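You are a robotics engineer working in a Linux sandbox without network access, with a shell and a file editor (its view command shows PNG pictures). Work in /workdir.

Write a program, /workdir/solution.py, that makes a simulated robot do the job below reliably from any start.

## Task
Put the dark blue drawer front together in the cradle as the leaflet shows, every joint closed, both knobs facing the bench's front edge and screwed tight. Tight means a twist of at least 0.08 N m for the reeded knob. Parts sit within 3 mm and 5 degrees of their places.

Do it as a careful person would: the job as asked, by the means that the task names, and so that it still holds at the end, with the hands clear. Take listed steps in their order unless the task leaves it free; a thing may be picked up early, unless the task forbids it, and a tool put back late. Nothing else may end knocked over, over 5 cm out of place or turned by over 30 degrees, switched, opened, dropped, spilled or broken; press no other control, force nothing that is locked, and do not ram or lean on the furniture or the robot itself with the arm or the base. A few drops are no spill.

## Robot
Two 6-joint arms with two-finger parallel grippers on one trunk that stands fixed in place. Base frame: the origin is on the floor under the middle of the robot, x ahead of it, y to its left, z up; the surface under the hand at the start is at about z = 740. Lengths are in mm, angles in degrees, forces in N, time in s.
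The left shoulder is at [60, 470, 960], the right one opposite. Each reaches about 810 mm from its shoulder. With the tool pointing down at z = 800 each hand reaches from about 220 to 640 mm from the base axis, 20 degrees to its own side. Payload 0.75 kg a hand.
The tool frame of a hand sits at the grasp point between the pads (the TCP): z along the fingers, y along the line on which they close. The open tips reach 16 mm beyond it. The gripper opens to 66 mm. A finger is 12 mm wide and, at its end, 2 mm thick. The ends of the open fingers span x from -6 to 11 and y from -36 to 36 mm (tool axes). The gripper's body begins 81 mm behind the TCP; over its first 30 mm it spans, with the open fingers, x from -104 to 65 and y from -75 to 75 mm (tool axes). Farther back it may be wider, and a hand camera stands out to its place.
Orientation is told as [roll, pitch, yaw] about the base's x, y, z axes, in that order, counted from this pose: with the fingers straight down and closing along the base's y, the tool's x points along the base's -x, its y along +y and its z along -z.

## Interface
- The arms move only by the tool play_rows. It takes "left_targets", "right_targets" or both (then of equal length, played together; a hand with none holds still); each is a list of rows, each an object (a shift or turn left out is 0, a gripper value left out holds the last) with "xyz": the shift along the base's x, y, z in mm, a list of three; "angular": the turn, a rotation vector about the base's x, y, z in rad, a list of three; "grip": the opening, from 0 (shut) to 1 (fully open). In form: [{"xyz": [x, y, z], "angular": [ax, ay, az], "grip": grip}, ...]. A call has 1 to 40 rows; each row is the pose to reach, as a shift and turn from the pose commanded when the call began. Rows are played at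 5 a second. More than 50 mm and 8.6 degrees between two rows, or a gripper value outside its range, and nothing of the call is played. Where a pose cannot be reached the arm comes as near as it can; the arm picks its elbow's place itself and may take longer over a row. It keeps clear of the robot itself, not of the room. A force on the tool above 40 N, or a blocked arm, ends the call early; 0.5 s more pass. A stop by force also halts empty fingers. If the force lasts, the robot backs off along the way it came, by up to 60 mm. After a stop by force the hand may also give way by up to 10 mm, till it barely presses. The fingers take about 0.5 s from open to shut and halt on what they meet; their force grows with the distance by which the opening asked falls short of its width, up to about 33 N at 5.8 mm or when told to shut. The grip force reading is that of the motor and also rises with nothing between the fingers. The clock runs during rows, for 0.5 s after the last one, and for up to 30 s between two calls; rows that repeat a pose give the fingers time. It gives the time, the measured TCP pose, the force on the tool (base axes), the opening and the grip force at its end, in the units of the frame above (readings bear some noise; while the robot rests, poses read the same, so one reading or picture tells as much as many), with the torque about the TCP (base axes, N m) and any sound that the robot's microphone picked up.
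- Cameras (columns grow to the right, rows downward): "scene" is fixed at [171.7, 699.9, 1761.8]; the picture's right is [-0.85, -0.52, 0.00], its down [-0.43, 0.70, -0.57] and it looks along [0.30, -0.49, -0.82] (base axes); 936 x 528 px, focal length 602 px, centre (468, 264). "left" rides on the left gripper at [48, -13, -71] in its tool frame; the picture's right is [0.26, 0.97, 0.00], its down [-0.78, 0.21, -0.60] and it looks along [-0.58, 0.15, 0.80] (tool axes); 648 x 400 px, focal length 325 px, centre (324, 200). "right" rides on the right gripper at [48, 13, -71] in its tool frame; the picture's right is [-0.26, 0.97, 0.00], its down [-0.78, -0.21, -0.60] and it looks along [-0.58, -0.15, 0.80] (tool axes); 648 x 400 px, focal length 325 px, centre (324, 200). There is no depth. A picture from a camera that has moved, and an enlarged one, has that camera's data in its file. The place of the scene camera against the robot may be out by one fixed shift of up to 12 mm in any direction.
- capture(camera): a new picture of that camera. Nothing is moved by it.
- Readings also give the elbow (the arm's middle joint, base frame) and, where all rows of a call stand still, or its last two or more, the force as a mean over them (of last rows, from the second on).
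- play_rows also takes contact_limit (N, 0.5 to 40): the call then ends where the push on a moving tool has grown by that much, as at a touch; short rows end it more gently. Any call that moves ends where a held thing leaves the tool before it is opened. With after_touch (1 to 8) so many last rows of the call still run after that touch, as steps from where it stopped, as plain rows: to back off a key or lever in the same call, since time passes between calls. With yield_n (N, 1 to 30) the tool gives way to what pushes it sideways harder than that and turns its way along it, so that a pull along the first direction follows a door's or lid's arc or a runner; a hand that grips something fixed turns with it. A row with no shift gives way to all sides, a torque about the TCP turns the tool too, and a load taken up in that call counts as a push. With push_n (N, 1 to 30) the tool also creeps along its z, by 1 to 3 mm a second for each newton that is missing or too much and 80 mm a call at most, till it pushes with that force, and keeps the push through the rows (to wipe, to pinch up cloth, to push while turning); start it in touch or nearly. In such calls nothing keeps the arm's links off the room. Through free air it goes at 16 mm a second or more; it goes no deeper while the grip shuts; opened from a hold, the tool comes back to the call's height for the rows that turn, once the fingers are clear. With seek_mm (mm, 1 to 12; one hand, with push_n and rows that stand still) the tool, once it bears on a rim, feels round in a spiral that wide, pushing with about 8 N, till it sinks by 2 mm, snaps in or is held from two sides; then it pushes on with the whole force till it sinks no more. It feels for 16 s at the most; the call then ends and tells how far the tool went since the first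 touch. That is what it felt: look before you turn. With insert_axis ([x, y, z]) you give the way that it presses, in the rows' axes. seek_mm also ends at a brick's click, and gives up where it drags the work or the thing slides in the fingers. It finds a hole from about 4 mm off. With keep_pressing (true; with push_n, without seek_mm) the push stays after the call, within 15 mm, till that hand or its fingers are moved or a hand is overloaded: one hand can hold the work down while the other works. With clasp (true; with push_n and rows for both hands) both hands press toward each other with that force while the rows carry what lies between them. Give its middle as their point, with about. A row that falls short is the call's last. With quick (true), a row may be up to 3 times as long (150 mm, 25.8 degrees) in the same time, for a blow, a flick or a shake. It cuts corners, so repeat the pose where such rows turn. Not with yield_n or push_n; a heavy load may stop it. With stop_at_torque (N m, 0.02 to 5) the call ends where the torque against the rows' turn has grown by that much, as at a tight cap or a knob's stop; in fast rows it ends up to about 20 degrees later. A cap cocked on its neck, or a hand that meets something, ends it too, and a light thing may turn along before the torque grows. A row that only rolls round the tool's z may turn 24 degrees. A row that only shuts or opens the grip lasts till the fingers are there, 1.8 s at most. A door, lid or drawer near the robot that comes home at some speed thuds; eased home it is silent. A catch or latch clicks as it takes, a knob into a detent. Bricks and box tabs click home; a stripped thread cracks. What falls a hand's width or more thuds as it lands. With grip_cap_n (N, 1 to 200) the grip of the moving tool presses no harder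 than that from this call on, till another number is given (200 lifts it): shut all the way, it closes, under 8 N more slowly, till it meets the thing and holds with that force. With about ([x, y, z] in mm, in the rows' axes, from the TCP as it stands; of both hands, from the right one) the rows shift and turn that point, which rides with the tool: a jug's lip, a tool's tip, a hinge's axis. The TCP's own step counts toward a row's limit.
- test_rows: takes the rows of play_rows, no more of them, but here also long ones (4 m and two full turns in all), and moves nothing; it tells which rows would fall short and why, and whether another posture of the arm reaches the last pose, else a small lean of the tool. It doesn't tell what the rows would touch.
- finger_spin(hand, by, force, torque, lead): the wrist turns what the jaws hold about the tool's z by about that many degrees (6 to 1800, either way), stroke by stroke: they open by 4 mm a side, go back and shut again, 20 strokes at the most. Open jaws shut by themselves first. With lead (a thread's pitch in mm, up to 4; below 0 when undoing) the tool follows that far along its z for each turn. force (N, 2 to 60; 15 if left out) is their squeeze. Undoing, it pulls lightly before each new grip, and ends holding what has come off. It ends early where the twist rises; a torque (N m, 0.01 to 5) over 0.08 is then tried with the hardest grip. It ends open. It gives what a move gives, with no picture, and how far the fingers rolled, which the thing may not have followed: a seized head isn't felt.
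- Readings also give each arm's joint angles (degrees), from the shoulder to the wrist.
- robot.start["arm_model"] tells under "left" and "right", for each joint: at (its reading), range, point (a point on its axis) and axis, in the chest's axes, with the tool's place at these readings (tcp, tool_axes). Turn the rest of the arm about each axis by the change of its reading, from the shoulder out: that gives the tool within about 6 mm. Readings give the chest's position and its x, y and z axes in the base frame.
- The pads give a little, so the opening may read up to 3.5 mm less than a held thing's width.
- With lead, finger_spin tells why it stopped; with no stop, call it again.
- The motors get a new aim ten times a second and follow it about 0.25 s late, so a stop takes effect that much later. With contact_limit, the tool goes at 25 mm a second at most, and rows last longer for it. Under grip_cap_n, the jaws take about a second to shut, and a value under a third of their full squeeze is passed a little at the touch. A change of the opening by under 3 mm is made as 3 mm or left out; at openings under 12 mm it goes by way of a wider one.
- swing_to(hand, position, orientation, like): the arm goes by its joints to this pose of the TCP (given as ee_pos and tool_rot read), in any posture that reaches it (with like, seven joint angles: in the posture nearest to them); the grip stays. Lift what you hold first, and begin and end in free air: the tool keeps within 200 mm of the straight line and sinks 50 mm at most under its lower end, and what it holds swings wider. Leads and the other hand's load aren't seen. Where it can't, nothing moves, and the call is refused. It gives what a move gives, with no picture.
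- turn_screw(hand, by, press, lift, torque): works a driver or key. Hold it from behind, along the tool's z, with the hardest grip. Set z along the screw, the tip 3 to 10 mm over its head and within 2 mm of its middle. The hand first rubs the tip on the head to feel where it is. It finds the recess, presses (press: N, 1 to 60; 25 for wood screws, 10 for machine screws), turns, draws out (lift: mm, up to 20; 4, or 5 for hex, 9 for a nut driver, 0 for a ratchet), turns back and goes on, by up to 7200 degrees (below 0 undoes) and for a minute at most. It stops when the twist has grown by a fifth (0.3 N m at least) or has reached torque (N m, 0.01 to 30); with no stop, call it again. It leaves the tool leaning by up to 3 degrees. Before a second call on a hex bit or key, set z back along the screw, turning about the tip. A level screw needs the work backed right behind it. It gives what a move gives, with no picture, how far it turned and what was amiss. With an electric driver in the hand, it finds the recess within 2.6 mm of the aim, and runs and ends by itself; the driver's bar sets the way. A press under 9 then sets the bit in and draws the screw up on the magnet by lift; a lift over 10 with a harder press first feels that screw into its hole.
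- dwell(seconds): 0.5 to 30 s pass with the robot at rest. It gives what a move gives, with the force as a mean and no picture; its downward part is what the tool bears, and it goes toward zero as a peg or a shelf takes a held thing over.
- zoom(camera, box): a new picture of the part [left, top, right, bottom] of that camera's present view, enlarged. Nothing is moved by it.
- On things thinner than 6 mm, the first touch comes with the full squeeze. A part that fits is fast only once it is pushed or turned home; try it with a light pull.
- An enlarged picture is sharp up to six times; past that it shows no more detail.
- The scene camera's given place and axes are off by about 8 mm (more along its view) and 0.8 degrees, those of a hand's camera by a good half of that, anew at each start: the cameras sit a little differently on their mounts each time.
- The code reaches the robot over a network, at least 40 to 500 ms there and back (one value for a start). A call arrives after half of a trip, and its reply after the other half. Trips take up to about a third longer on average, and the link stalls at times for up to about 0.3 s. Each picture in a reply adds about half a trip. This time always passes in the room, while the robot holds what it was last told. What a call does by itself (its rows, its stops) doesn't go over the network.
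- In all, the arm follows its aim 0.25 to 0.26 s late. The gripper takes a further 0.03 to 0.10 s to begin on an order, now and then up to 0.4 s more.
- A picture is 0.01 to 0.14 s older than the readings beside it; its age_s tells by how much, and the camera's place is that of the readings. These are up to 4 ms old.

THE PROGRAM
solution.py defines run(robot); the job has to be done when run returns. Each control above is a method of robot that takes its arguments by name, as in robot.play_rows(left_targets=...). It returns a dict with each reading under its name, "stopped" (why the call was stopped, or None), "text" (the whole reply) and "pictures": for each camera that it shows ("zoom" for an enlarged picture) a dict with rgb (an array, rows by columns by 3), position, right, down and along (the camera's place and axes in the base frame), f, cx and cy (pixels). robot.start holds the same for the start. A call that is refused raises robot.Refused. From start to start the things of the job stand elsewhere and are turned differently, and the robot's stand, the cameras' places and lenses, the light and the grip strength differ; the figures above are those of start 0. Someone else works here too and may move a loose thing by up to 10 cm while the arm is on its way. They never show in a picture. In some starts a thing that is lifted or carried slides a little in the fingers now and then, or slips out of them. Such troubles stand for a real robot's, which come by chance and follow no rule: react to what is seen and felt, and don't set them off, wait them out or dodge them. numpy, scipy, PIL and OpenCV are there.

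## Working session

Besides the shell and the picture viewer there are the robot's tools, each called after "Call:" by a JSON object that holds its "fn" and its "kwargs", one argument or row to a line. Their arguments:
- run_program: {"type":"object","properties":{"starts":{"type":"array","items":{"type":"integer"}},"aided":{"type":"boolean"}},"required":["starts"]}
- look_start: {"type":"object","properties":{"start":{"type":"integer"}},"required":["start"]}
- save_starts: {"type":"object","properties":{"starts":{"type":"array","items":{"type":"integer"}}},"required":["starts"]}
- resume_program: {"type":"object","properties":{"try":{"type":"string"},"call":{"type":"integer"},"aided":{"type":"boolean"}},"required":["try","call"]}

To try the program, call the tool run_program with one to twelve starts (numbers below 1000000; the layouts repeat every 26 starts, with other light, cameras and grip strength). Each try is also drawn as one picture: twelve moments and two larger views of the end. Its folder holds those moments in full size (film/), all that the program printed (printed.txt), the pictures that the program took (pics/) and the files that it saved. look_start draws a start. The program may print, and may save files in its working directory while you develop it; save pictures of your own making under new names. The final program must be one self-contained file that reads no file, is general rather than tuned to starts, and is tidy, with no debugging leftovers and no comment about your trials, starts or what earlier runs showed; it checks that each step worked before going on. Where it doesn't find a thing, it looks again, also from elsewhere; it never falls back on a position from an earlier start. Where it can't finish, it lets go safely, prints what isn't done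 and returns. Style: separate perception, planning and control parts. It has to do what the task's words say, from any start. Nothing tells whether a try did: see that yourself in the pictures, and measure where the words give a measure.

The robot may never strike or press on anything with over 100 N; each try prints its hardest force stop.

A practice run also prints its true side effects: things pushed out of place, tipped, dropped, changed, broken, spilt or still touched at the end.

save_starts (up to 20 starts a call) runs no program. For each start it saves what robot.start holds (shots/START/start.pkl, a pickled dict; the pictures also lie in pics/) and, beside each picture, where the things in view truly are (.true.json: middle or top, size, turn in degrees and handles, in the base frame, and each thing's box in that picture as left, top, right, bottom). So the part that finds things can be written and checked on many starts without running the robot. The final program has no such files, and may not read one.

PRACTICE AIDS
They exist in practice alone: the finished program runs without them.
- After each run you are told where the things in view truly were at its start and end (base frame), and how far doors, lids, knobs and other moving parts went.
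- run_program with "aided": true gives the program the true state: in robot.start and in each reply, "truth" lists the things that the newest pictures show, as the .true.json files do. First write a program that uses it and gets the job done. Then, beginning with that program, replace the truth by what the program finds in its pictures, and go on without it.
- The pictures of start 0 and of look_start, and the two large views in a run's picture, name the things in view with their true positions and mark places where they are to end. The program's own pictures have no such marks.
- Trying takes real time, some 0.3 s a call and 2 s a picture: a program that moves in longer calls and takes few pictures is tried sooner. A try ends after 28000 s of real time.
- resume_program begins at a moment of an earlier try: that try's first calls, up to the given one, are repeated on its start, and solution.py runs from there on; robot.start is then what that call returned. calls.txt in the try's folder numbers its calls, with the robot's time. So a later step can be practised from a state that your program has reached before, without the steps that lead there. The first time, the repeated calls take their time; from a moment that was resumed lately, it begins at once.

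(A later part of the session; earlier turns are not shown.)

View /tmp/a.png

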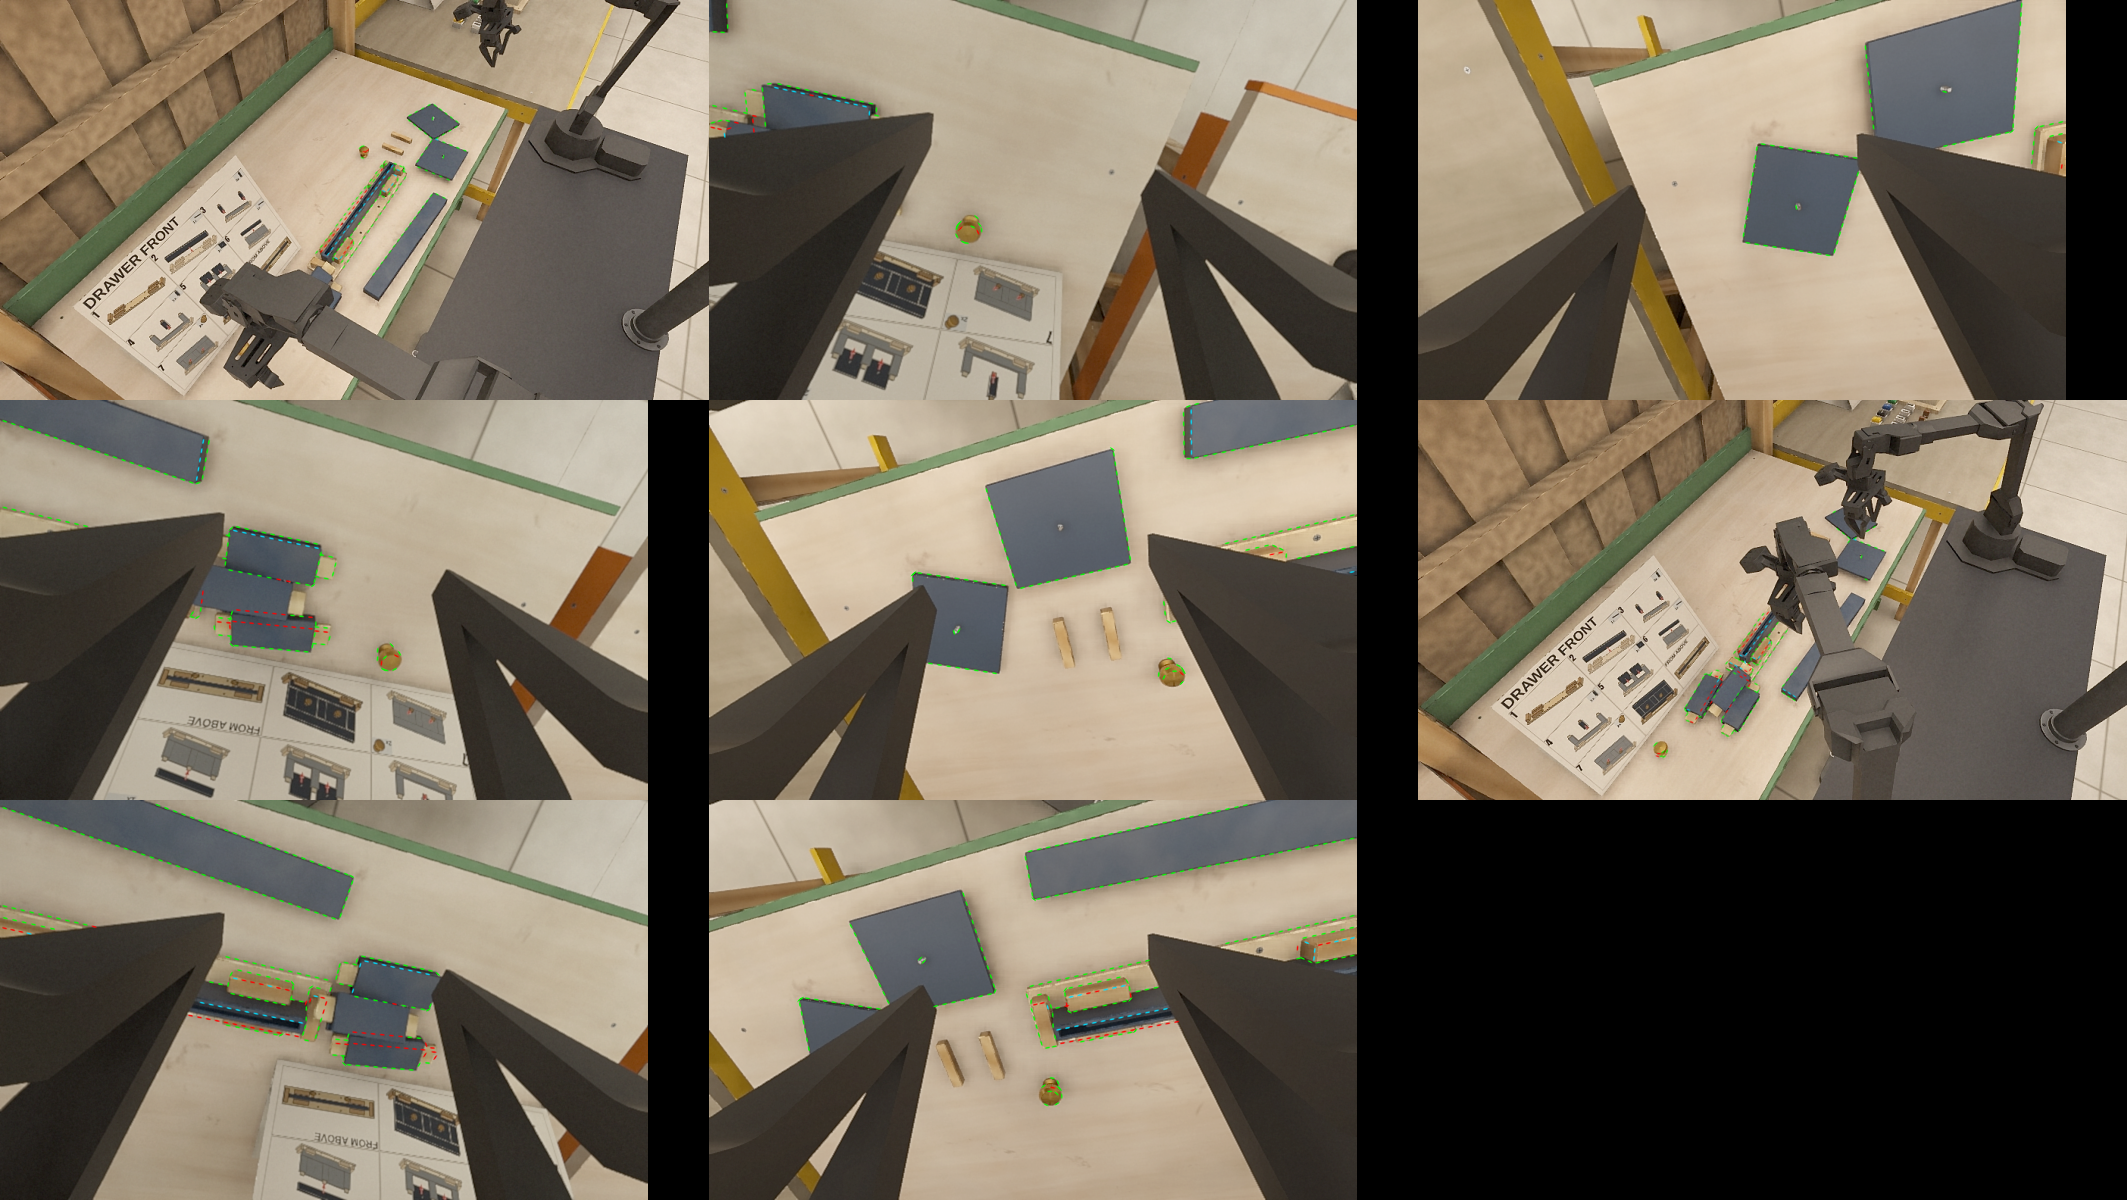

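```bash
cd /workdir && ls && ls runs | tail -30 && wc -l dev/*.py && cat b.sh
```

```text
b.sh
br.sh
dev
dev_018
dev_019
dev_020
dev_022
dev_026
dev_028
dev_029
exp
lg.sh
mont.py
pics
reg.sh
runs
shots
solution.py
start0
026_start43
026_start48
026_start49
026_start50
026_start51
027_start0
028_start52
028_start53
028_start54
028_start55
028_start56
028_start57
028_start58
028_start60
028_start62
028_start65
028_start75
028_start76
029_start100
029_start79
029_start81
029_start82
029_start85
029_start87
029_start89
029_start90
029_start92
029_start94
029_start96
029_start98
   265 dev/a_geom.py
   128 dev/b_parts.py
   180 dev/c_edges.py
   303 dev/d_belief.py
   179 dev/e_search.py
   486 dev/f_scene.py
   662 dev/g_plan.py
   160 dev/h_drive.py
   242 dev/i_hands.py
   412 dev/j_skills.py
   202 dev/k_job.py
   187 dev/y_debug.py
     8 dev/z_run.py
  3414 total
#!/bin/bash
cat "$@" > /workdir/solution.py
```

```bash
cd /workdir && cat dev/f_scene.py
```

```text
# ======================================================================================
# Perception: the scene as it is known
# ======================================================================================


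class Thing:
    """A thing of the job. It lies loose, is held by a hand, or is placed in the cradle."""

    def __init__(self, name, family, kind):
        self.name, self.family, self.kind, self.frame = name, family, kind, Frame(name)
        self.holder, self.grasp, self.placed = None, None, False
        self.grooves, self.identified = {}, family in ("cradle", "knob")


class Scene:
    """The things, the arms' true postures and the cameras' true places."""

    NUMBERS = {"rail": 2, "panel": 2, "upright": 3, "cradle": 1, "knob": 2}
    SCENE_CAMERA = spread(0.8, (10, 10, 16))
    PROOF = {"rail": 0.65, "panel": 0.65, "upright": 0.65, "cradle": 0.65, "knob": 0.52}

    def __init__(self, start):
        self.belief, self.things, self.fallen = Belief(), [], set()
        self.names, self.balances = itertools.count(), {}
        self.tools, self.opening, self.q = {}, {}, {}
        for hand in SIDE:
            self.belief.put(hand, np.zeros(13), ToolFrame.ERRORS)
            self.belief.put(hand + " play", np.zeros(6), ToolFrame.PLAY)
            self.belief.put(hand + " camera", nominal_mount(hand), spread(0.4, (2.8, 2.8, 4.5)))
            self.tools[hand] = ToolFrame(hand, hand + " play", joint_angles(hand, tool_reading(start, hand)), 0)
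        self.belief.put("scene camera", camera_reading(start["pictures"]["scene"]), self.SCENE_CAMERA)

    def read(self, q, opening):
        """Takes in the arms' readings."""
        self.opening = dict(opening)
        for hand, tool in self.tools.items():
            travel = np.abs(q[hand] - tool.q)
            if travel.max() > 0.2 * DEG:
                self.belief.fade(tool.play, np.exp(-travel / (8 * DEG) - travel.max()), ToolFrame.PLAY)
                self.belief.loosen(hand, 0.02 * np.sqrt(min(travel.max(), 1)) * ToolFrame.ERRORS)
            tool.q, tool.torques = q[hand], Posture(hand, q[hand]).weight_torques(*self.load(hand))

    @property
    def cradle(self):
        return next((thing for thing in self.things if thing.kind is CRADLE), None)

    def held(self, hand):
        return next((thing for thing in self.things if thing.holder == hand), None)

    def load(self, hand):
        thing = self.held(hand)
        return (thing.kind.mass, self.belief.values[thing.name][:3, 3]) if thing else (0.0, np.zeros(3))

    def pose(self, thing):
        return self.belief.pose(thing.frame)

    def tool(self, hand):
        return self.belief.pose(self.tools[hand])

    def camera(self, name):
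        return Frame(name + " camera", self.tools.get(name))

    def readings_for(self, hand, tool):
        """The joint readings at which the tool truly has this pose; None if it is out of reach."""
        q = joint_angles(hand, shifted(tool, -self.belief.values[hand][10:]))
        if q is None:
            return None
        return q - self.tools[hand].slack(self.belief.values, Posture(hand, q).weight_torques(*self.load(hand)))

    def loose(self, family=None):
        return [t for t in self.things if not (t.placed or t.holder) and family in (None, t.family)]

    def missing(self):
        return [family for family, number in self.NUMBERS.items()
                if sum(thing.family == family for thing in self.things) < number]

    def add(self, family, kind, T, sigma):
        thing = Thing(f"{family} {next(self.names)}", family, kind)
        self.belief.put(thing.name, T, sigma)
        self.things.append(thing)
        return thing

    def remove(self, thing):
        """Forgets a thing, and whatever sits on it."""
        for child in [t for t in self.things if t.frame.parent is thing.frame]:
            self.remove(child)
        if thing.holder or thing.placed:
            self.fallen.add(thing.family)
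        self.things.remove(thing)
        self.belief.drop(thing.name)

    def turn(self, thing, by):
        """Gives a held thing other axes, in which it looks the same."""
        self.belief.turn(thing.name, by)
        thing.grasp = thing.grasp.turned(inverse(by))

    def attach(self, thing, parent, T, sigma):
        thing.frame.parent = parent
        self.belief.put(thing.name, T, sigma)

    def hold(self, hand, thing, grasp):
        """Notes that a hand has shut on a thing, which squares it and centres it between the pads."""
        T = self.belief.relative(thing.frame, self.tools[hand])[0]
        closing, spot = T[:3, :3] @ grasp.tool[:3, 1], apply(T, grasp.tool[:3, 3])
        if thing.kind is KNOB or grasp.swivels:
            closing, spot = unit(EY - T[1, 0] * T[:3, 0]), apply(T, grasp.tool[0, 3] * EX)
        square = rotation(cross(closing, EY))
        T = pose(square @ T[:3, :3], square @ (T[:3, 3] - spot) + spot * (1, 0, 1))
        thing.holder, thing.grasp, thing.placed = hand, grasp, False
        self.attach(thing, self.tools[hand], T, spread((1.2, 1.5, 1.2), (1.5, 0.8, 1.5), T[:3, :3].T))

    def let_go(self, thing):
        """Notes that a thing now rests on the bench."""
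        thing.holder = thing.grasp = None
        self.attach(thing, None, self.pose(thing), spread(1, 1.2))

    def seat(self, thing, base, offset):
        """Notes that a thing now sits in its joint on another, though perhaps not quite home."""
        thing.holder, thing.grasp, thing.placed = None, None, True
        self.attach(thing, base.frame, offset, spread(0.6, (0.5, 0.7, 2.5)))

    def sway(self):
        """Notes that the front may have leant over in its cradle, and its parts a little in their joints."""
        def lean(things, degrees, height):
            twist, values = degrees * DEG * np.r_[EY, cross(height * EZ, EY)], self.belief.values
            self.belief.loosen_together({t.name: np.linalg.solve(twists(values[t.name]), twist) for t in things})

        for rail in [t for t in self.things if t.placed and t.frame.parent is self.cradle.frame]:
            parts = [t for t in self.things if t.frame.parent is rail.frame]
            rocking, play = (3.0, 0.25) if any(part.kind is RAIL for part in parts) else (1.2, 0.6)
            lean([rail], rocking, PLATE + 10)
            for group in [parts] + [[part] for part in parts]:
                lean(group, 0.6 * play, RAIL_HEIGHT / 2 - 5)
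            for part in parts:
                self._flatten(part, play)

    def _flatten(self, part, play):
        """Takes a part of the front to lie in the plane of the bottom rail, but for some degrees of play."""
        T = self.belief.values[part.name]
        flat = pose(rotation(cross(T[:3, 0] * T[0, 0], EX)) @ T[:3, :3], T[:3, 3] * (0, 1, 1))
        self.belief.loosen(part.name, play * spread((0, 0.3, 0.5), (0.6, 0, 0)))
        self.belief.observe(part.frame, part.frame.parent, flat, play * spread((200, 1.5, 1.5), (2.5, 200, 200)))

    # Views

    def robot_bodies(self, tools):
        bodies = []
        for hand, tool in tools.items():
            posture = Posture(hand, tool.q)
            bodies += [(Fixed(pose(None, side * self.opening[hand] / 2 * EY), tool), shape)
                       for side, shape in FINGERS.items()]
            bodies += [(tool, HAND_BODY), (Fixed(posture.fore_frame), FOREARM_BODY),
                       (Fixed(posture.upper_frame), UPPER_ARM_BODY)]
        return bodies + [(None, ROBOT_BASE), (None, BENCH_TOP)]

    def view(self, camera, raw, zoomed=False, lasting=False):
        """A view of a new picture. A lasting one stays valid when the arms have moved on."""
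        picture = Picture(raw, self.balances.get(camera) if zoomed else None)
        self.balances[camera] = picture.balance
        tools = self.tools
        if lasting:
            tools = {hand: ToolFrame(hand, tool.play, tool.q, tool.torques) for hand, tool in tools.items()}
            if camera in tools:
                tools[camera].play = f"past play {next(self.names)}"
                self.belief.put(tools[camera].play, np.zeros(6), ToolFrame.PLAY)
        return View(picture, Frame(camera + " camera", tools.get(camera)), self.robot_bodies(tools))

    def forget_views(self):
        for name in [name for name in self.belief.values if name.startswith("past play")]:
            self.belief.drop(name)

    def bodies(self):
        return [(thing.frame, thing.kind.shape) for thing in self.things]

    def fit(self, views, things, sweep=True):
        bodies = self.bodies()
        return Fit(self.belief, [view.with_bodies(bodies) for view in views], [t.frame for t in things]).run(sweep)

    def place_camera(self, hand, view):
        """Finds where a hand's camera truly sits, from the fingers that it sees."""
        fingers = [frame for frame, shape in view.bodies
                   if shape in FINGERS.values() and frame.parent is view.camera.parent]
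        name = hand + " camera"
        for scale in (1.0, 0.3):
            self.belief.put(name, self.belief.values[name], scale * spread(0.4, (2.8, 2.8, 4.5)))
            fit = Fit(self.belief, [view], fingers, 12).run()
            fit.accept()
        self.belief.loosen(name, spread(0.1, 0.3))
        return min(fit.support(finger)[0] for finger in fingers) > 0.5

    def track(self, views, watched):
        """Takes in some views; returns those of the watched things that they don't show where they should be."""
        rest = [thing for thing in self.things if thing not in watched]
        fit = self.fit(views, rest)
        found, expected = fit.total()
        if found >= 0.5 * expected:
            fit.accept()
            for thing in [thing for thing in self.loose() if thing in rest]:
                share, count = fit.support(thing.frame)
                if share < 0.25 and 20 < count < found and not self._follow(views, thing):
                    self.remove(thing)
        return [thing for thing in watched if not self._follow(views, thing)]

    def _follow(self, views, thing):
        """Finds a thing again that may have slid a little, slid by more, or been turned."""
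        before, usual = self.belief.state(), None
        best = (0.35 if thing.holder else 0.5, None)
        for start, size, handicap, enough in list(self._guesses(thing)):
            if best[0] > enough:
                break
            self.belief.values[thing.name] = before[0][thing.name] @ start
            self.belief.loosen(thing.name, self._slide_doubt(thing, size))
            fit = self.fit(views, [thing])
            found, expected = fit.counts[thing.frame]
            usual = expected if usual is None else usual
            score = found / max(expected, usual, 1) - handicap * (1 + 30 / (found + 10))
            score -= np.clip(0.003 * (fit.surprise() - 20), 0, 0.12)
            if usual <= 8:
                score = bool(thing.holder or thing.placed) - handicap
            if score > best[0]:
                fit.accept()
                best = (score, self.belief.state())
            self.belief.restore(before)
        self.belief.restore(best[1] or before)
        return bool(best[1])

    def _guesses(self, thing):
        """Where a thing may be: a move in its axes, a doubt, a handicap, and the score that makes the guess needless."""
        yield np.eye(4), 0.4, 0, 1
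        yield np.eye(4), 5, 0.045, 0.93
        if thing.kind is PANEL and not thing.identified and (not thing.holder or thing.grasp.swivels):
            yield pose(rot_x(np.pi / 2)), 5, 0.06, 0.91
        if thing.kind is KNOB and thing in self.loose():
            T = self.pose(thing)
            yield from ((inverse(T) @ there, 4, 0.07, 0.78) for there in tumbled(KNOB, T))
            return
        pivots = [pose(R) for R in (rot_z(np.pi / 2), np.eye(3), rot_x(np.pi / 2))]
        if thing.holder:
            pivots = [inverse(self.belief.values[thing.name])] + pivots[:thing.grasp.swivels]
        for angle, pivot in itertools.product((15, -15, 30, -30, 45, -45)[:6 if thing.holder else 2], pivots):
            yield pivot @ pose(rot_y(angle * DEG)) @ inverse(pivot), 5, 0.15, 0.6

    def _slide_doubt(self, thing, size):
        if not thing.holder:
            rolls = thing.kind is KNOB and not thing.placed
            turn, shift = ((0.2, 0.2, 2), (1, 1, 0.2)) if rolls else ((0.4, 0.4, 1), 1)
            return size * spread(turn, shift, self.pose(thing)[:3, :3].T)
        root = spread((0.3 * size, size, 0.3 * size), (size, 0.2 * size, size), self.belief.values[thing.name][:3, :3].T)
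        rocks = thing.kind is KNOB
        return np.c_[root, spread(size * np.array([2 * thing.grasp.swivels, rocks, rocks]), 0)]

    # Telling parts apart

    @staticmethod
    def narrow_face(thing, side):
        """A narrow long face of a rail or upright: its normal and a grid of points across and along it."""
        normal, along = (side * EZ, 130 * EY) if thing.family == "rail" else (side * EY, 40 * EZ)
        return normal, 22.5 * normal + np.arange(-8, 9)[:, None, None] * EX + np.linspace(-1, 1, 15)[:, None] * along

    def read_grooves(self, view, thing):
        """Notes for each narrow face that the view shows well whether it has the dark stripe of a groove."""
        T, camera = self.pose(thing), self.belief.pose(view.camera)
        placed = [(self.belief.pose(frame), shape) for frame, shape in self.bodies() + view.bodies]
        for side in (-1, 1):
            normal, points = self.narrow_face(thing, side)
            pixels, depth = view.picture.pixels(camera, apply(T, points))
            lips = pixels[[0, -1]].reshape(-1, 2)
            met = first_hits(camera[:3, 3], view.picture.rays(camera, lips), placed)[0]
            shown = ((np.abs(met - depth[[0, -1]].ravel()) < 2) & view.picture.shows(lips, 2)).reshape(2, -1).all(0)
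            sight = apply(inverse(T), camera[:3, 3]) - points[8]
            shown &= (np.abs(sight[:, 0]) < 1.6 * sight @ normal) & (np.linalg.norm(pixels[0] - pixels[-1], axis=1) > 11)
            if shown.sum() >= 4:
                profile = view.picture.read(pixels[:, shown])[..., 0].mean(1)
                dip = min(profile[k] / min(profile[1:k].max(), profile[k + 1:-1].max()) for k in range(4, 13))
                thing.grooves.setdefault(side, []).append(dip)

    def grooved(self, thing, side):
        """Whether a narrow face has a groove; None if that isn't known."""
        dip = np.median(thing.grooves.get(side, [0.6]))
        return None if 0.5 < dip < 0.7 else bool(dip < 0.6)

    def identify(self):
        """Settles each rail's and upright's kind and which way round it lies; returns the faces still to be seen."""
        unseen = []
        for thing in self.loose("rail") + self.loose("upright"):
            faces = {side: self.grooved(thing, side) for side in (-1, 1)}
            kinds = [t.kind for t in self.things if t.family == "upright" and t is not thing and t.identified]
            one_groove = thing.family == "rail" or MUNTIN in kinds or False in faces.values()
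            if thing.identified:
                continue
            if thing.family == "upright" and (all(faces.values()) or kinds.count(STILE) == 2):
                thing.kind, thing.identified = MUNTIN, True
            elif one_groove and faces[-1] != faces[1]:
                thing.kind, thing.identified = RAIL if thing.family == "rail" else STILE, True
                if faces[-1] or faces[1] is False:
                    self.belief.turn(thing.name, HALF_TURN_X)
            else:
                unseen += [(thing, side) for side in (-1, 1) if faces[side] is None or faces[-1] is faces[1] is False]
                continue
            return self.identify()
        return unseen

    # Finding things

    def bench_map(self, views):
        sights = []
        for view in views:
            camera = self.belief.pose(view.camera)
            placed = [(self.belief.pose(frame), shape) for frame, shape in view.bodies + self.bodies()
                      if shape is not BENCH_TOP and shape is not CRADLE.shape]
            sights.append((view.picture, camera, silhouette(view.picture, camera, placed)))
        return BenchMap(sights)

    def relax(self, share):
        """Forgets a share of what is known of the cameras and of where things are."""
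        for hand in SIDE:
            self.belief.loosen(hand, share * ToolFrame.ERRORS)
        self.belief.loosen("scene camera", share * self.SCENE_CAMERA)
        for thing in self.things:
            if thing.frame.parent is None:
                self.belief.loosen(thing.name, share * self._rest_doubt(thing.family, self.pose(thing), 5, 12))

    def align(self, view):
        """Corrects a camera's pose by the things known so far; False if it belies them, None if it shows too little."""
        fit = self.fit([view], self.things)
        found, expected = fit.total()
        if found < max(0.65 * expected, 25):
            return None if expected < 40 else False
        fit.accept()
        self.relax(0.1)
        return True

    def survey(self, views):
        """Finds what is missing and returns the views that agree. In an empty scene, each camera leads till all agree."""
        if self.things:
            return self._take_in(views, "scene")
        start, results = self.belief.state(), []
        for lead in ("scene", *SIDE):
            self.things = []
            self.belief.restore(start)
            tied = self._take_in(views if lead == "scene" else views[::-1], lead)
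            totals = [self.fit([view], self.things, False).total() for view in views]
            agreement = min((found / expected for found, expected in totals if expected > 120), default=0)
            results.append((agreement - 0.03 * len(self.missing()), tied, self.things, self.belief.state()))
            if agreement > 0.85:
                break
        _, tied, self.things, state = max(results, key=lambda result: result[0])
        self.belief.restore(state)
        return tied

    def _take_in(self, views, lead):
        """Takes in each view as soon as known things tie it to the others, or else on trust, those of one camera first."""
        tied, rest = [], sorted(views, key=lambda view: view.camera.name != lead + " camera")
        while rest:
            verdicts = {view: self.align(view) for view in rest}
            blank = [view for view in rest if verdicts[view] is None]
            fresh = [view for view in rest if verdicts[view]] or blank[:1 if self.missing() else None]
            if not fresh:
                break
            tied, rest = tied + fresh, [view for view in rest if view not in fresh]
            self._refit(tied)
            self.discover(tied if self.things else fresh)
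        self._refit(tied)
        if self.missing():
            self.discover(tied, thorough=True)
            self._refit(tied)
        self._review(tied)
        return tied

    def start_over(self):
        """Forgets the loose things, an empty cradle, and what they have taught about the cameras."""
        for thing in self.loose():
            self.remove(thing)
        if self.things == [self.cradle]:
            self.remove(self.cradle)
        self.relax(1.0)

    def _review(self, views):
        """Seeks anew each part that the views bear out poorly; it stays as it was unless it turns up with a better fit."""
        fit = self.fit(views, self.things, False)
        for thing in [thing for thing in self.things if thing.kind is not CRADLE and not thing.holder]:
            share, count = fit.support(thing.frame)
            if thing in self.things and count > 10 and share < (0.4 if thing.placed else self.PROOF[thing.family] + 0.25):
                things, state = list(self.things), self.belief.state()
                self.remove(thing)
                self._refit(views)
                self.discover(views, thorough=thing.placed or thing.family in self.fallen)
                again = self._refit(views)
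                shares = [again.support(t.frame)[0] for t in self.loose(thing.family) if t not in things]
                if max(shares, default=0) < share + 0.05:
                    self.things = things
                    self.belief.restore(state)

    def _refit(self, views):
        """Fits everything anew to some views, and forgets the loose things that they don't bear out."""
        self.relax(0.5 * bool(self.things))
        fit = self.fit(views, self.things, False)
        wide = Fit(self.belief, fit.views, fit.wanted).reach_out().run(False)
        fit = max(fit, wide, key=lambda fit: fit.total()[0])
        fit.accept()
        for thing in self.loose():
            share, count = fit.support(thing.frame)
            if share < self.PROOF[thing.family] + 0.05 and count > 8 or not self._on_bench(thing.kind, self.pose(thing)):
                self.remove(thing)
        return fit

    def discover(self, views, thorough=False):
        """Looks for all missing things in some views, the large ones first.

        If thorough, it also looks for tumbled ones, and takes doubtful ones on trial: they may hide each other.
        """
        for family in self.missing():
            while family in self.missing():
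                best = (self.PROOF[family] - 0.15 * thorough, None)
                for kind, T, slant in self._candidates(self.bench_map(views), family, thorough):
                    for turn in (0, np.pi / 2) if kind is PANEL else (0,):
                        best = max(best, self._try(views, family, kind, T @ pose(rot_x(turn)), slant), key=lambda b: b[0])
                    if best[0] > 0.93:
                        break
                if best[1] is None:
                    break
                self._adopt(views[0].camera, family, *best[1:])

    def _candidates(self, bench, family, thorough):
        """Kinds and poses that a missing thing may have, the likeliest first, each with the doubt of its slant."""
        matches = sorted(((score, pattern.kind, T) for pattern in PATTERNS[family]
                          for score, T in bench.match(pattern, 3) if score > pattern.least), key=lambda match: -match[0])
        yield from ((kind, T, 0) for _, kind, T in matches)
        for slant in [1] * (family == "knob" and family in self.fallen) + [5] * (thorough and family != "cradle"):
            yield from ((kind, there, slant) for _, kind, T in matches[:3] for there in tumbled(kind, T))

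    @staticmethod
    def _rest_doubt(family, T, turn, shift, slant=0):
        tilt, up = np.maximum({"panel": (5, 6), "cradle": (0.02, 0.05)}.get(family, (0.5, 0.5)), slant)
        return spread((tilt, tilt, turn), (shift, shift, up), T[:3, :3].T)

    def _try(self, views, family, kind, T, slant):
        """How well a thing fits the views when it lies about like this: a score, its kind, pose and doubt."""
        before = self.belief.state()
        self.belief.cov *= 0.02
        turn = 10 if kind is KNOB else 2.5 + slant / 2
        thing = self.add(family, kind, T, self._rest_doubt(family, T, turn, 3.5 + slant / 3, slant))
        fit = self.fit(views, [thing]).run(False)
        fit.accept()
        share, count = fit.support(thing.frame)
        T, doubt = self.pose(thing), np.linalg.cholesky(self.belief.doubt(thing.frame))
        self.things.remove(thing)
        self.belief.restore(before)
        score = share * count / (count + 2) - 0.03 * np.sqrt(slant)
        possible = self._on_bench(kind, T) and (kind is CRADLE or not self._occupied(kind, T))
        return score * possible, kind, T, doubt

    def _adopt(self, camera, family, kind, T, doubt):
        """Takes in a new thing, whose pose is known as that camera sees it."""
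        thing = self.add(family, kind, T, self._rest_doubt(family, T, 15, 80))
        thing.placed = kind is CRADLE
        self.belief.observe(thing.frame, camera, inverse(self.belief.pose(camera)) @ T,
                            np.c_[2 * doubt, spread((3, 3, 0), (0, 0, 30), T[:3, :3].T)])
        self._lay_flat(thing)

    @staticmethod
    def _on_bench(kind, T):
        return apply(T, kind.probes)[:, 0].mean() > BENCH_FRONT - 3

    def _occupied(self, kind, T):
        """Whether a part at this pose would have its core in another one, or reach well into the cradle."""
        def inside(points, thing, blocks, depth):
            points = apply(inverse(self.pose(thing)) @ T, points)
            return any((np.abs(points - centre) < half - depth).all(1).any() for centre, half in blocks)

        core = (kind.probes + kind.blocks[0][0]) / 2
        return any(inside(kind.probes, thing, CRADLE.blocks, 5) if thing.kind is CRADLE
                   else inside(core, thing, thing.kind.blocks[:1], 0) for thing in self.things)

    def _lay_flat(self, thing):
        """Takes a part that lies nearly flat on the bench to lie exactly so."""
        T = self.pose(thing)
        up = np.round(T[2, :3])
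        if T[2, :3] @ up > np.cos(1.5 * DEG) and np.abs(up).sum() == 1:
            flat = pose(rotation(cross(T[:3, :3] @ up, EZ)) @ T[:3, :3], T[:3, 3])
            height = apply(flat, thing.kind.probes)[:, 2].min() - BENCH_Z
            if abs(height) < 2.5:
                self.belief.observe(thing.frame, None, shifted(flat, -height * EZ),
                                    spread((0.2, 0.2, 40), (50, 50, 0.3), T[:3, :3].T))
```

```bash
cd /workdir && cat dev/j_skills.py
```

```text
# ======================================================================================
# Control: taking, passing on and fitting parts
# ======================================================================================


class Fitter(Hands):
    """The skills of the job. Each checks its outcome and raises a Setback if that is wrong."""

    PADS = np.array([(0, 0, 12), (0, 0, -12), (0, 12, 0)], float)
    KNOB_CLEAR, LIGHT_GRIP, FIRM_GRIP = 39.0, 8, 14
    STEADYING_PUSH, LEANING_PUSH, LEAN_BACK = 12.0, 1.0, 16.0
    SNUG_TWIST, LASTING_TWIST, TIGHT_TWIST = 0.1, 0.17, 0.27

    def find(self, cameras, thing, focus=None):
        """Measures where a thing is, from the cameras named; those but the first are enlarged to the focus."""
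        self.expect([self.view(camera, focus if k else None) for k, camera in enumerate(cameras)], thing)

    def grasp_of(self, thing):
        return thing.grasp.measured(self.scene.belief.values[thing.name])

    def close_on(self, hand, thing, grasp, cameras):
        """From the end of the grasp's way in: goes in by sight and shuts the fingers."""
        scene = self.scene
        self.find(cameras, thing)
        self.glide(hand, grasp.approach(scene.pose(thing))[1])
        self.find(cameras, thing)
        try:
            tool = grasp.approach(scene.pose(thing))[0]
            self.glide(hand, tool, stride=7)
            self.settle(hand, tool, self.PADS, 1.3, tries=3)
            self.grip(hand, 0)
            if gap(scene.tool(hand), tool)[0] > 7:
                raise Setback(f"the hand doesn't get to the {thing.family}")
            if not grasp.width - 4.2 < scene.opening[hand] < grasp.width + 2.5:
                raise Lost(thing)
        except Setback:
            self.open_and_leave(hand, grasp, scene.pose(thing))
            raise

    def open_and_leave(self, hand, grasp, T):
        self.grip(hand, grasp.opening)
        tools = grasp.approach(T)
        start = self.scene.tool(hand)
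        self.glide(hand, *(shifted(start, tool[:3, 3] - tools[0][:3, 3]) for tool in tools[1:]), stride=8)

    def pick(self, thing, option):
        hand, grasp = option.arm.hand, option.grasp
        self.travel(option.arm, grasp.opening)
        self.close_on(hand, thing, grasp, [hand])
        self.scene.hold(hand, thing, grasp.squared or grasp)
        self.sync()
        self.glide(hand, shifted(self.scene.tool(hand), 45 * EZ), stride=9)
        self.find([hand], thing)

    def pass_on(self, thing, meeting):
        """Hands a part to the other hand."""
        scene, giver, taker, grasp = self.scene, thing.holder, other(thing.holder), meeting.grasp
        self.travel(meeting.arm)
        self.find([giver], thing)
        self.travel(self.arm(taker).reaching(grasp.approach(scene.pose(thing))[2], 6 * DEG), grasp.opening)
        self.close_on(taker, thing, grasp, [taker, giver])
        given, T = self.grasp_of(thing), scene.pose(thing)
        scene.hold(taker, thing, grasp)
        self.open_and_leave(giver, given, T)
        self.find([taker, giver], thing)

    def lay_down(self, thing, option):
        scene, hand = self.scene, thing.holder
        self.travel(self.arm(hand).reaching(shifted(option.pose @ option.grasp.tool, 45 * EZ), 6 * DEG))
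        for height in (8, 0):
            with contextlib.suppress(Lost):
                self.find([hand], thing)
            self.glide(hand, shifted(option.pose @ self.grasp_of(thing).tool, (height - 1) * EZ), stride=8, free=height > 0)
        self.ease(hand)
        grasp = self.grasp_of(thing)
        scene.let_go(thing)
        self.open_and_leave(hand, grasp, scene.pose(thing))
        self.find([hand], thing)

    # Fitting a part into its slot

    def aim(self, slot, thing, lift, nudge=0.0, roll=0.0):
        """The tool's pose with the held part so far from home, shifted by the nudge and turned round the way in."""
        poses = self.scene.pose
        socket = slot.upright_socket(poses, poses(self.scene.cradle)) if slot.grooved(lift) else slot.socket(poses)
        return socket @ shifted(slot.raised(lift), nudge) @ pose(rot_x(roll)) @ self.grasp_of(thing).tool

    def offsets(self, slot, thing, nudge=0.0):
        """How far the part's leading points are from home: along the way in, and aside from it (as vectors); its turn."""
        T, points = inverse(slot.socket(self.scene.pose)) @ self.scene.pose(thing), slot.leading_points()
        ways = apply(T, points) - apply(slot.offset, points) - nudge
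        lifts = -ways @ slot.way
        return lifts, ways + lifts[:, None] * slot.way, gap(T, slot.offset)[1]

    def joint_points(self, slot, lift):
        """Points that show the part's leading end and what it goes into."""
        base = self.scene.pose(slot.base.thing)
        return np.vstack([apply(base @ slot.raised(lift + more), slot.leading_points()) for more in (0, 10)])

    def watch(self, hand, slot, grasp, anew=False):
        """Puts the free hand's camera where it sees the joint, or sees it from a new side; returns the cameras to use.

        Of a rail, the near end counts most: only an end tells where the rail is along its length.
        """
        arm, base, points = self.arm(hand), self.scene.pose(slot.base.thing), self.joint_points(slot, slot.depth + 6)
        tools = [base @ slot.raised(lift) @ grasp.tool for lift in (0, slot.depth / 2, slot.depth)]
        tools += grasp.approach(base @ slot.offset)[1:]
        tools += [base @ slot.offset @ pose(rot_x(roll)) @ grasp.tool for roll in slot.rolls]
        avoid = [there for tool in tools if (there := arm.reaching(tool, np.pi))]
        if slot.kind is RAIL:
            nearness = SIDE[hand] * points[:, 1]
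            points = np.vstack([points] + 5 * [points[nearness > nearness.max() - 8]])
        if anew:
            across = 1.6 * unit(points.mean(0) - self.scene.belief.pose(self.scene.camera(other(hand)))[:3, 3])
        elif len(slot.guides) == 3:
            across = EX
        else:
            across = unit(points.mean(0) - (tools[2] @ self.scene.belief.values[hand + " camera"])[:3, 3])
        goal = self.viewpoint(other(hand), points, avoid, across=across)
        if not goal:
            self.park(other(hand))
            return [hand, "scene"]
        self.travel(goal, FULL_OPENING)
        return [hand, other(hand)]

    def line_up(self, slot, thing, entry, nudge, cameras):
        """Brings the part's leading end, by sight, just short of an entry. What a groove guides is left to it."""
        guided = slot.grooved(entry + 3.5)
        for attempt in range(6):
            points = apply(self.scene.belief.values[thing.name], slot.leading_points())
            self.settle(thing.holder, self.aim(slot, thing, entry + 3.5, nudge), points, 0.7, [slot.way] + guided * [EX])
            self.scene.sway()
            self.find(cameras, thing, self.joint_points(slot, entry))
            lifts, aside, angle = self.offsets(slot, thing, nudge)
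            miss = np.abs(aside[:, 1]) if guided else np.linalg.norm(aside, axis=1)
            if miss.max() < 0.9 + 0.2 * attempt and angle < (1.5 + 2 * guided + 0.3 * attempt) * DEG and lifts.max() < entry + 7:
                return

    def push(self, slot, thing, lift, nudge, force):
        """Moves the part on to so far from home, and presses there with a force."""
        way = self.scene.pose(slot.base.thing)[:3, :3] @ slot.way
        self.press(thing.holder, self.aim(slot, thing, lift, nudge), force * way)
        return self.offsets(slot, thing)[0]

    def step_in(self, slot, thing, entry, nudge):
        """Takes the part gently a little past an entry, and more firmly if it seems to be only just in."""
        lift = self.push(slot, thing, entry - 4.5, nudge, 0).max()
        if lift > entry - 2.5:
            lift = self.push(slot, thing, entry - 4.5, nudge, 3).max()
        if entry - 2.5 < lift < entry - 0.5:
            self.push(slot, thing, entry - 6, nudge, 6)

    def push_home(self, slot, thing, force):
        """Pushes the part to its stop, harder where it sticks, and presses it there with a force."""
        lift, extra = self.offsets(slot, thing)[0].mean(), 0
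        while extra < 15:
            target = max(lift - 16, slot.stop)
            before, lift = lift, self.push(slot, thing, target, 0, extra + force * (target == 0)).mean()
            if lift < slot.stop + 2:
                break
            extra += 5 * (before - lift < 2)

    def draw_back(self, slot, thing, lift):
        """Draws a held part straight back till it is so far from home."""
        way = self.scene.pose(slot.base.thing)[:3, :3] @ slot.way * (self.offsets(slot, thing)[0].min() - lift)
        self.glide(thing.holder, shifted(self.scene.tool(thing.holder), way), stride=8)

    def look_round(self, slot, thing, entry, cameras):
        """Puts less trust in what is known, and looks at a joint from where the cameras are and from a new side."""
        self.scene.relax(0.3)
        self.find(cameras, thing, self.joint_points(slot, entry))
        cameras[:] = self.watch(thing.holder, slot, self.grasp_of(thing), anew=True)
        self.find(cameras, thing, self.joint_points(slot, entry))

    def enter(self, slot, thing, cameras):
        """Takes a held part as far into its slot as it goes without being turned, and looks after each step."""
        tries, pushes, entry = dict.fromkeys(slot.entries, 0), 0, slot.depth
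        while True:
            self.scene.sway()
            self.find(cameras, thing, self.joint_points(slot, entry))
            lift = self.offsets(slot, thing)[0].max()
            entry = max((entry for entry in slot.entries if lift > entry - 1.8), default=0)
            thing.identified |= entry < slot.depth
            if pushes and lift < slot.stop + 2 + 0.6 * pushes:
                return
            if pushes == 3 or entry and tries[entry] == len(slot.nudges(entry)):
                raise Setback(f"the {slot.title} won't go in")
            if entry:
                if tries[entry] == 2:
                    self.look_round(slot, thing, entry, cameras)
                nudge = slot.nudges(entry)[tries[entry]]
                tries[entry] += 1
                self.line_up(slot, thing, entry, nudge, cameras)
                self.step_in(slot, thing, entry, nudge)
            else:
                pushes += 1
                self.push_home(slot, thing, 5 * pushes)

    def stand_up(self, slot, thing, cameras):
        """Brings a rail that is home and still held, and the front with it, to where it belongs in the cradle."""
        scene, hand = self.scene, thing.holder
        self.ease(hand)
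        for attempt in range(3):
            home = slot.nominal(scene.pose(scene.cradle))
            if abs(apply(inverse(home), scene.pose(thing)[:3, 3])[0]) < 1 + 0.4 * attempt:
                break
            self.settle(hand, home @ self.grasp_of(thing).tool, self.PADS, 0.6, [EZ])
            scene.sway()
            self.find(cameras, thing)

    def fit(self, slot, thing, cameras):
        """Brings a part that is held before or in its slot home, and lets go of it.

        If that fails it is drawn back, but for a knob that is well on its stud and may have caught the thread.
        """
        scene, hand = self.scene, thing.holder
        try:
            self.enter(slot, thing, cameras)
            if slot.kind is KNOB:
                self.glide(hand, *(self.aim(slot, thing, slot.stop, roll=roll) for roll in slot.rolls), stride=25, free=False)
            elif slot.kind is RAIL:
                self.stand_up(slot, thing, cameras)
        except Setback:
            inside = self.offsets(slot, thing)[0].mean() < min(slot.entries) - 4
            if self.grips(hand) and not (inside and slot.kind is KNOB):
                self.draw_back(slot, thing, slot.depth + 14)
                raise
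            if not inside:
                raise
        grasp, T = self.grasp_of(thing), scene.pose(thing)
        scene.seat(thing, slot.base.thing, inverse(scene.pose(slot.base.thing)) @ slot.socket(scene.pose) @ slot.raised(slot.stop))
        slot.thing = thing
        self.ease(hand)
        self.open_and_leave(hand, grasp, T)
        scene.sway()
        self.find(cameras, thing)
        if slot.kind is not KNOB:
            self.check_home(slot)

    def check_home(self, slot):
        lifts, aside, angle = self.offsets(slot, slot.thing)
        if lifts.mean() > 2.5 or lifts.max() > 4 or np.linalg.norm(aside, axis=1).max() > 8 or angle > 6 * DEG:
            raise Setback(f"the {slot.title} isn't home")
        self.scene.belief.observe(slot.thing.frame, slot.base.thing.frame, slot.offset, spread((0.3, 1.5, 0.7), (2.5, 0.6, 0.5)))
        slot.fast = True

    def insert(self, slot, thing, put):
        """Takes a held part to its slot and puts it in."""
        hand = thing.holder
        self.scene.turn(thing, inverse(put.turn))
        self.travel(put.arm)
        self.find([hand], thing)
        self.glide(hand, self.aim(slot, thing, slot.depth + 12))
        self.fit(slot, thing, self.watch(hand, slot, self.grasp_of(thing)))

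    def reseat(self, slot):
        """Takes hold of a part that doesn't sit right in its slot, and brings it home."""
        thing = slot.thing
        option = Planner(self.space(), thing, slot).regrasp()
        if not option:
            raise Setback(f"the {slot.title} is out of reach")
        hand = option.arm.hand
        self.travel(option.arm, option.grasp.opening)
        cameras = self.watch(hand, slot, option.grasp)
        self.close_on(hand, thing, option.grasp, cameras)
        self.scene.hold(hand, thing, option.grasp)
        slot.thing = None
        self.sync()
        self.fit(slot, thing, cameras)

    # Screwing a knob tight

    def centre_on(self, hand, slot):
        """Measures a knob on its stud and puts the open fingers round it; returns how far it is from home."""
        scene, knob = self.scene, slot.thing
        self.grip(hand, self.KNOB_CLEAR)
        scene.sway()
        scene.belief.loosen(knob.name, spread((0, 0.7, 0.7), (1, 0.3, 0.3)))
        self.find([hand], knob)
        axes = axes_from(scene.pose(slot.base.thing)[:3, 0], scene.tool(hand)[:3, 1])
        self.settle(hand, pose(axes, apply(scene.pose(knob), -KNOB_GRIP * EX)), self.PADS, 0.9)
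        return self.offsets(slot, knob)[0].mean()

    def twist(self, hand, moves, squeeze):
        """Rolls and grips as told, and returns the twist at the end. After a stop, the front is held down anew."""
        stopped = self.arms.twist(hand, moves, squeeze)
        torque = self.arms.torque(hand)
        self.sync()
        if stopped and self.steadying:
            self.press(self.steadying, self.scene.tool(self.steadying), -self.STEADYING_PUSH * EZ)
        return torque

    def run_down(self, hand, start, end, strokes):
        """Turns a knob by some light strokes while the hand stays centred; returns their number, and if it got stiff."""
        centre = self.scene.tool(hand)[:3, 3]
        for count in range(1, strokes + 1):
            torque = self.twist(hand, [(self.KNOB_CLEAR, start), (0, end)], self.LIGHT_GRIP)
            stiff = torque > self.SNUG_TWIST or self.scene.opening[hand] < 20
            if stiff or np.linalg.norm(self.scene.tool(hand)[:3, 3] - centre) > 2.5:
                break
        return count, stiff

    def feel_home(self, hand, start, end):
        """Turns a knob by one stroke in short pieces; True as soon as it gets stiff."""
        self.twist(hand, [(self.KNOB_CLEAR, start), (0, start)], self.FIRM_GRIP)
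        for angle in np.linspace(start, end, int(abs(end - start) / (22 * DEG)) + 2)[1:]:
            before = self.scene.tool(hand)[:3, 3]
            torque = self.twist(hand, [(0, angle)], self.FIRM_GRIP)
            jump = np.linalg.norm(self.scene.tool(hand)[:3, 3] - before)
            if torque > self.SNUG_TWIST + 0.02 or jump > 1.8 or self.scene.opening[hand] < KNOB_WIDTH - 4:
                return True
        return False

    def pull_tight(self, hand, start):
        """Turns a knob on by small steps with the hardest grip; True once it bears a twist that shows it tight."""
        torques = []
        self.twist(hand, [(self.KNOB_CLEAR, start)], HARDEST_GRIP)
        for angle in np.arange(1, 10) * 1.1 * DEG:
            torques.append(self.twist(hand, [(0, start + SIDE[hand] * angle)], HARDEST_GRIP))
            if self.scene.opening[hand] < KNOB_WIDTH - 6 or len(torques) > 3 and max(torques[-2:]) < self.SNUG_TWIST:
                return False
            if len(torques) > 1 and torques[-2] > self.SNUG_TWIST and torques[-1] > self.TIGHT_TWIST:
                return True
        return np.mean(torques[-5:]) > self.LASTING_TWIST

    def screw(self, hand, slot):
        """Screws the knob that the hand is at down its stud and tight. The longer it is stiff, the less its look counts."""
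        strokes, stiffness, lift = 0, 0, self.centre_on(hand, slot)
        start, end = self.space().stroke(self.arm(hand))
        lead = PITCH * max(abs(end - start) / (2 * np.pi), 0.1)
        while strokes * lead < 3 * THREAD:
            if lift < (1.5 + stiffness if stiffness else 0.7) and self.pull_tight(hand, start):
                slot.fast = True
                return
            if lift > THREAD - 0.3:
                self.grip(hand, 0)
                self.glide(hand, self.scene.tool(hand) @ pose(None, min(lift - THREAD + 2, 3) * EZ), free=False)
            free = min(int((lift - 1.5) / lead), 5)
            count, stiff = self.run_down(hand, start, end, free) if free > 0 else (1, self.feel_home(hand, start, end))
            strokes, stiffness, lift = strokes + count, stiff * (stiffness + 1), self.centre_on(hand, slot)
        raise Setback(f"the {slot.title} doesn't get tight")

    def steady(self, option, rail, cameras):
        """Takes hold of the top rail, stands the front upright and holds it down."""
        scene, hand = self.scene, option.arm.hand
        self.travel(option.arm, option.grasp.opening)
        scene.sway()
        self.close_on(hand, rail.thing, option.grasp, cameras)
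        self.steadying = hand
        target = tool = rail.nominal(scene.pose(scene.cradle)) @ option.grasp.tool
        self.settle(hand, tool, self.PADS, 0.8, [EZ])
        for _ in range(3):
            self.press(hand, target, -self.STEADYING_PUSH * EZ)
            miss = (scene.tool(hand) - tool)[:3, 3] * (1, 1, 0)
            if np.linalg.norm(miss) < 1.2:
                break
            target = shifted(target, -miss)
        scene.sway()

    def release(self, option, rail):
        """Takes the steadying hand off the top rail, and leaves the front upright.

        One finger leans the front back, so that its foot slides up to the front cheeks, and lets it down gently.
        """
        hand, grasp, home = option.arm.hand, option.grasp, rail.nominal(self.scene.pose(self.scene.cradle))
        self.steadying = None
        try:
            self.ease(hand)
            self.grip(hand, grasp.opening)
            self.press(hand, shifted(home @ grasp.tool, self.LEAN_BACK * EX), self.LEANING_PUSH * EX, stride=3)
            self.glide(hand, home @ grasp.tool, stride=2)
        finally:
            self.grip(hand, grasp.opening)
            self.glide(hand, *grasp.approach(home)[1:], stride=8)
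        self.scene.sway()

    def straighten(self, rail):
        """Stands the front upright by the middle of its top rail."""
        holder = cheapest(rail_hold(self.space(), rail.thing, hand, self.room.middle) for hand in SIDE)
        if not holder:
            raise Setback(f"the {rail.title} is out of reach")
        try:
            self.steady(holder, rail, [holder.arm.hand, other(holder.arm.hand)])
        finally:
            if self.steadying:
                self.release(holder, rail)

    def tighten(self, slot, rail):
        """Screws a knob tight that sits on its stud, while the other hand steadies the front if it can."""
        scene, knob = self.scene, slot.thing
        turner, holder = screwing(self.space(), slot, rail.thing, scene.pose(scene.cradle))
        if not turner:
            raise Setback(f"the {slot.title} is out of reach")
        hand = turner.arm.hand
        self.travel(turner.arm, self.KNOB_CLEAR)
        try:
            if holder:
                self.steady(holder, rail, [other(hand), hand])
                if np.abs(self.arm(hand).q - turner.arm.q).max() > 5 * DEG:
                    self.travel(turner.arm, self.KNOB_CLEAR)
            self.find([hand], knob)
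            self.glide(hand, turner.grasp.approach(scene.pose(slot.base.thing) @ slot.raised(THREAD))[1])
            try:
                self.screw(hand, slot)
            finally:
                T = scene.pose(knob)
                self.open_and_leave(hand, turner.grasp.measured(inverse(scene.tool(hand)) @ T), T)
        finally:
            if self.steadying:
                self.release(holder, rail)
```

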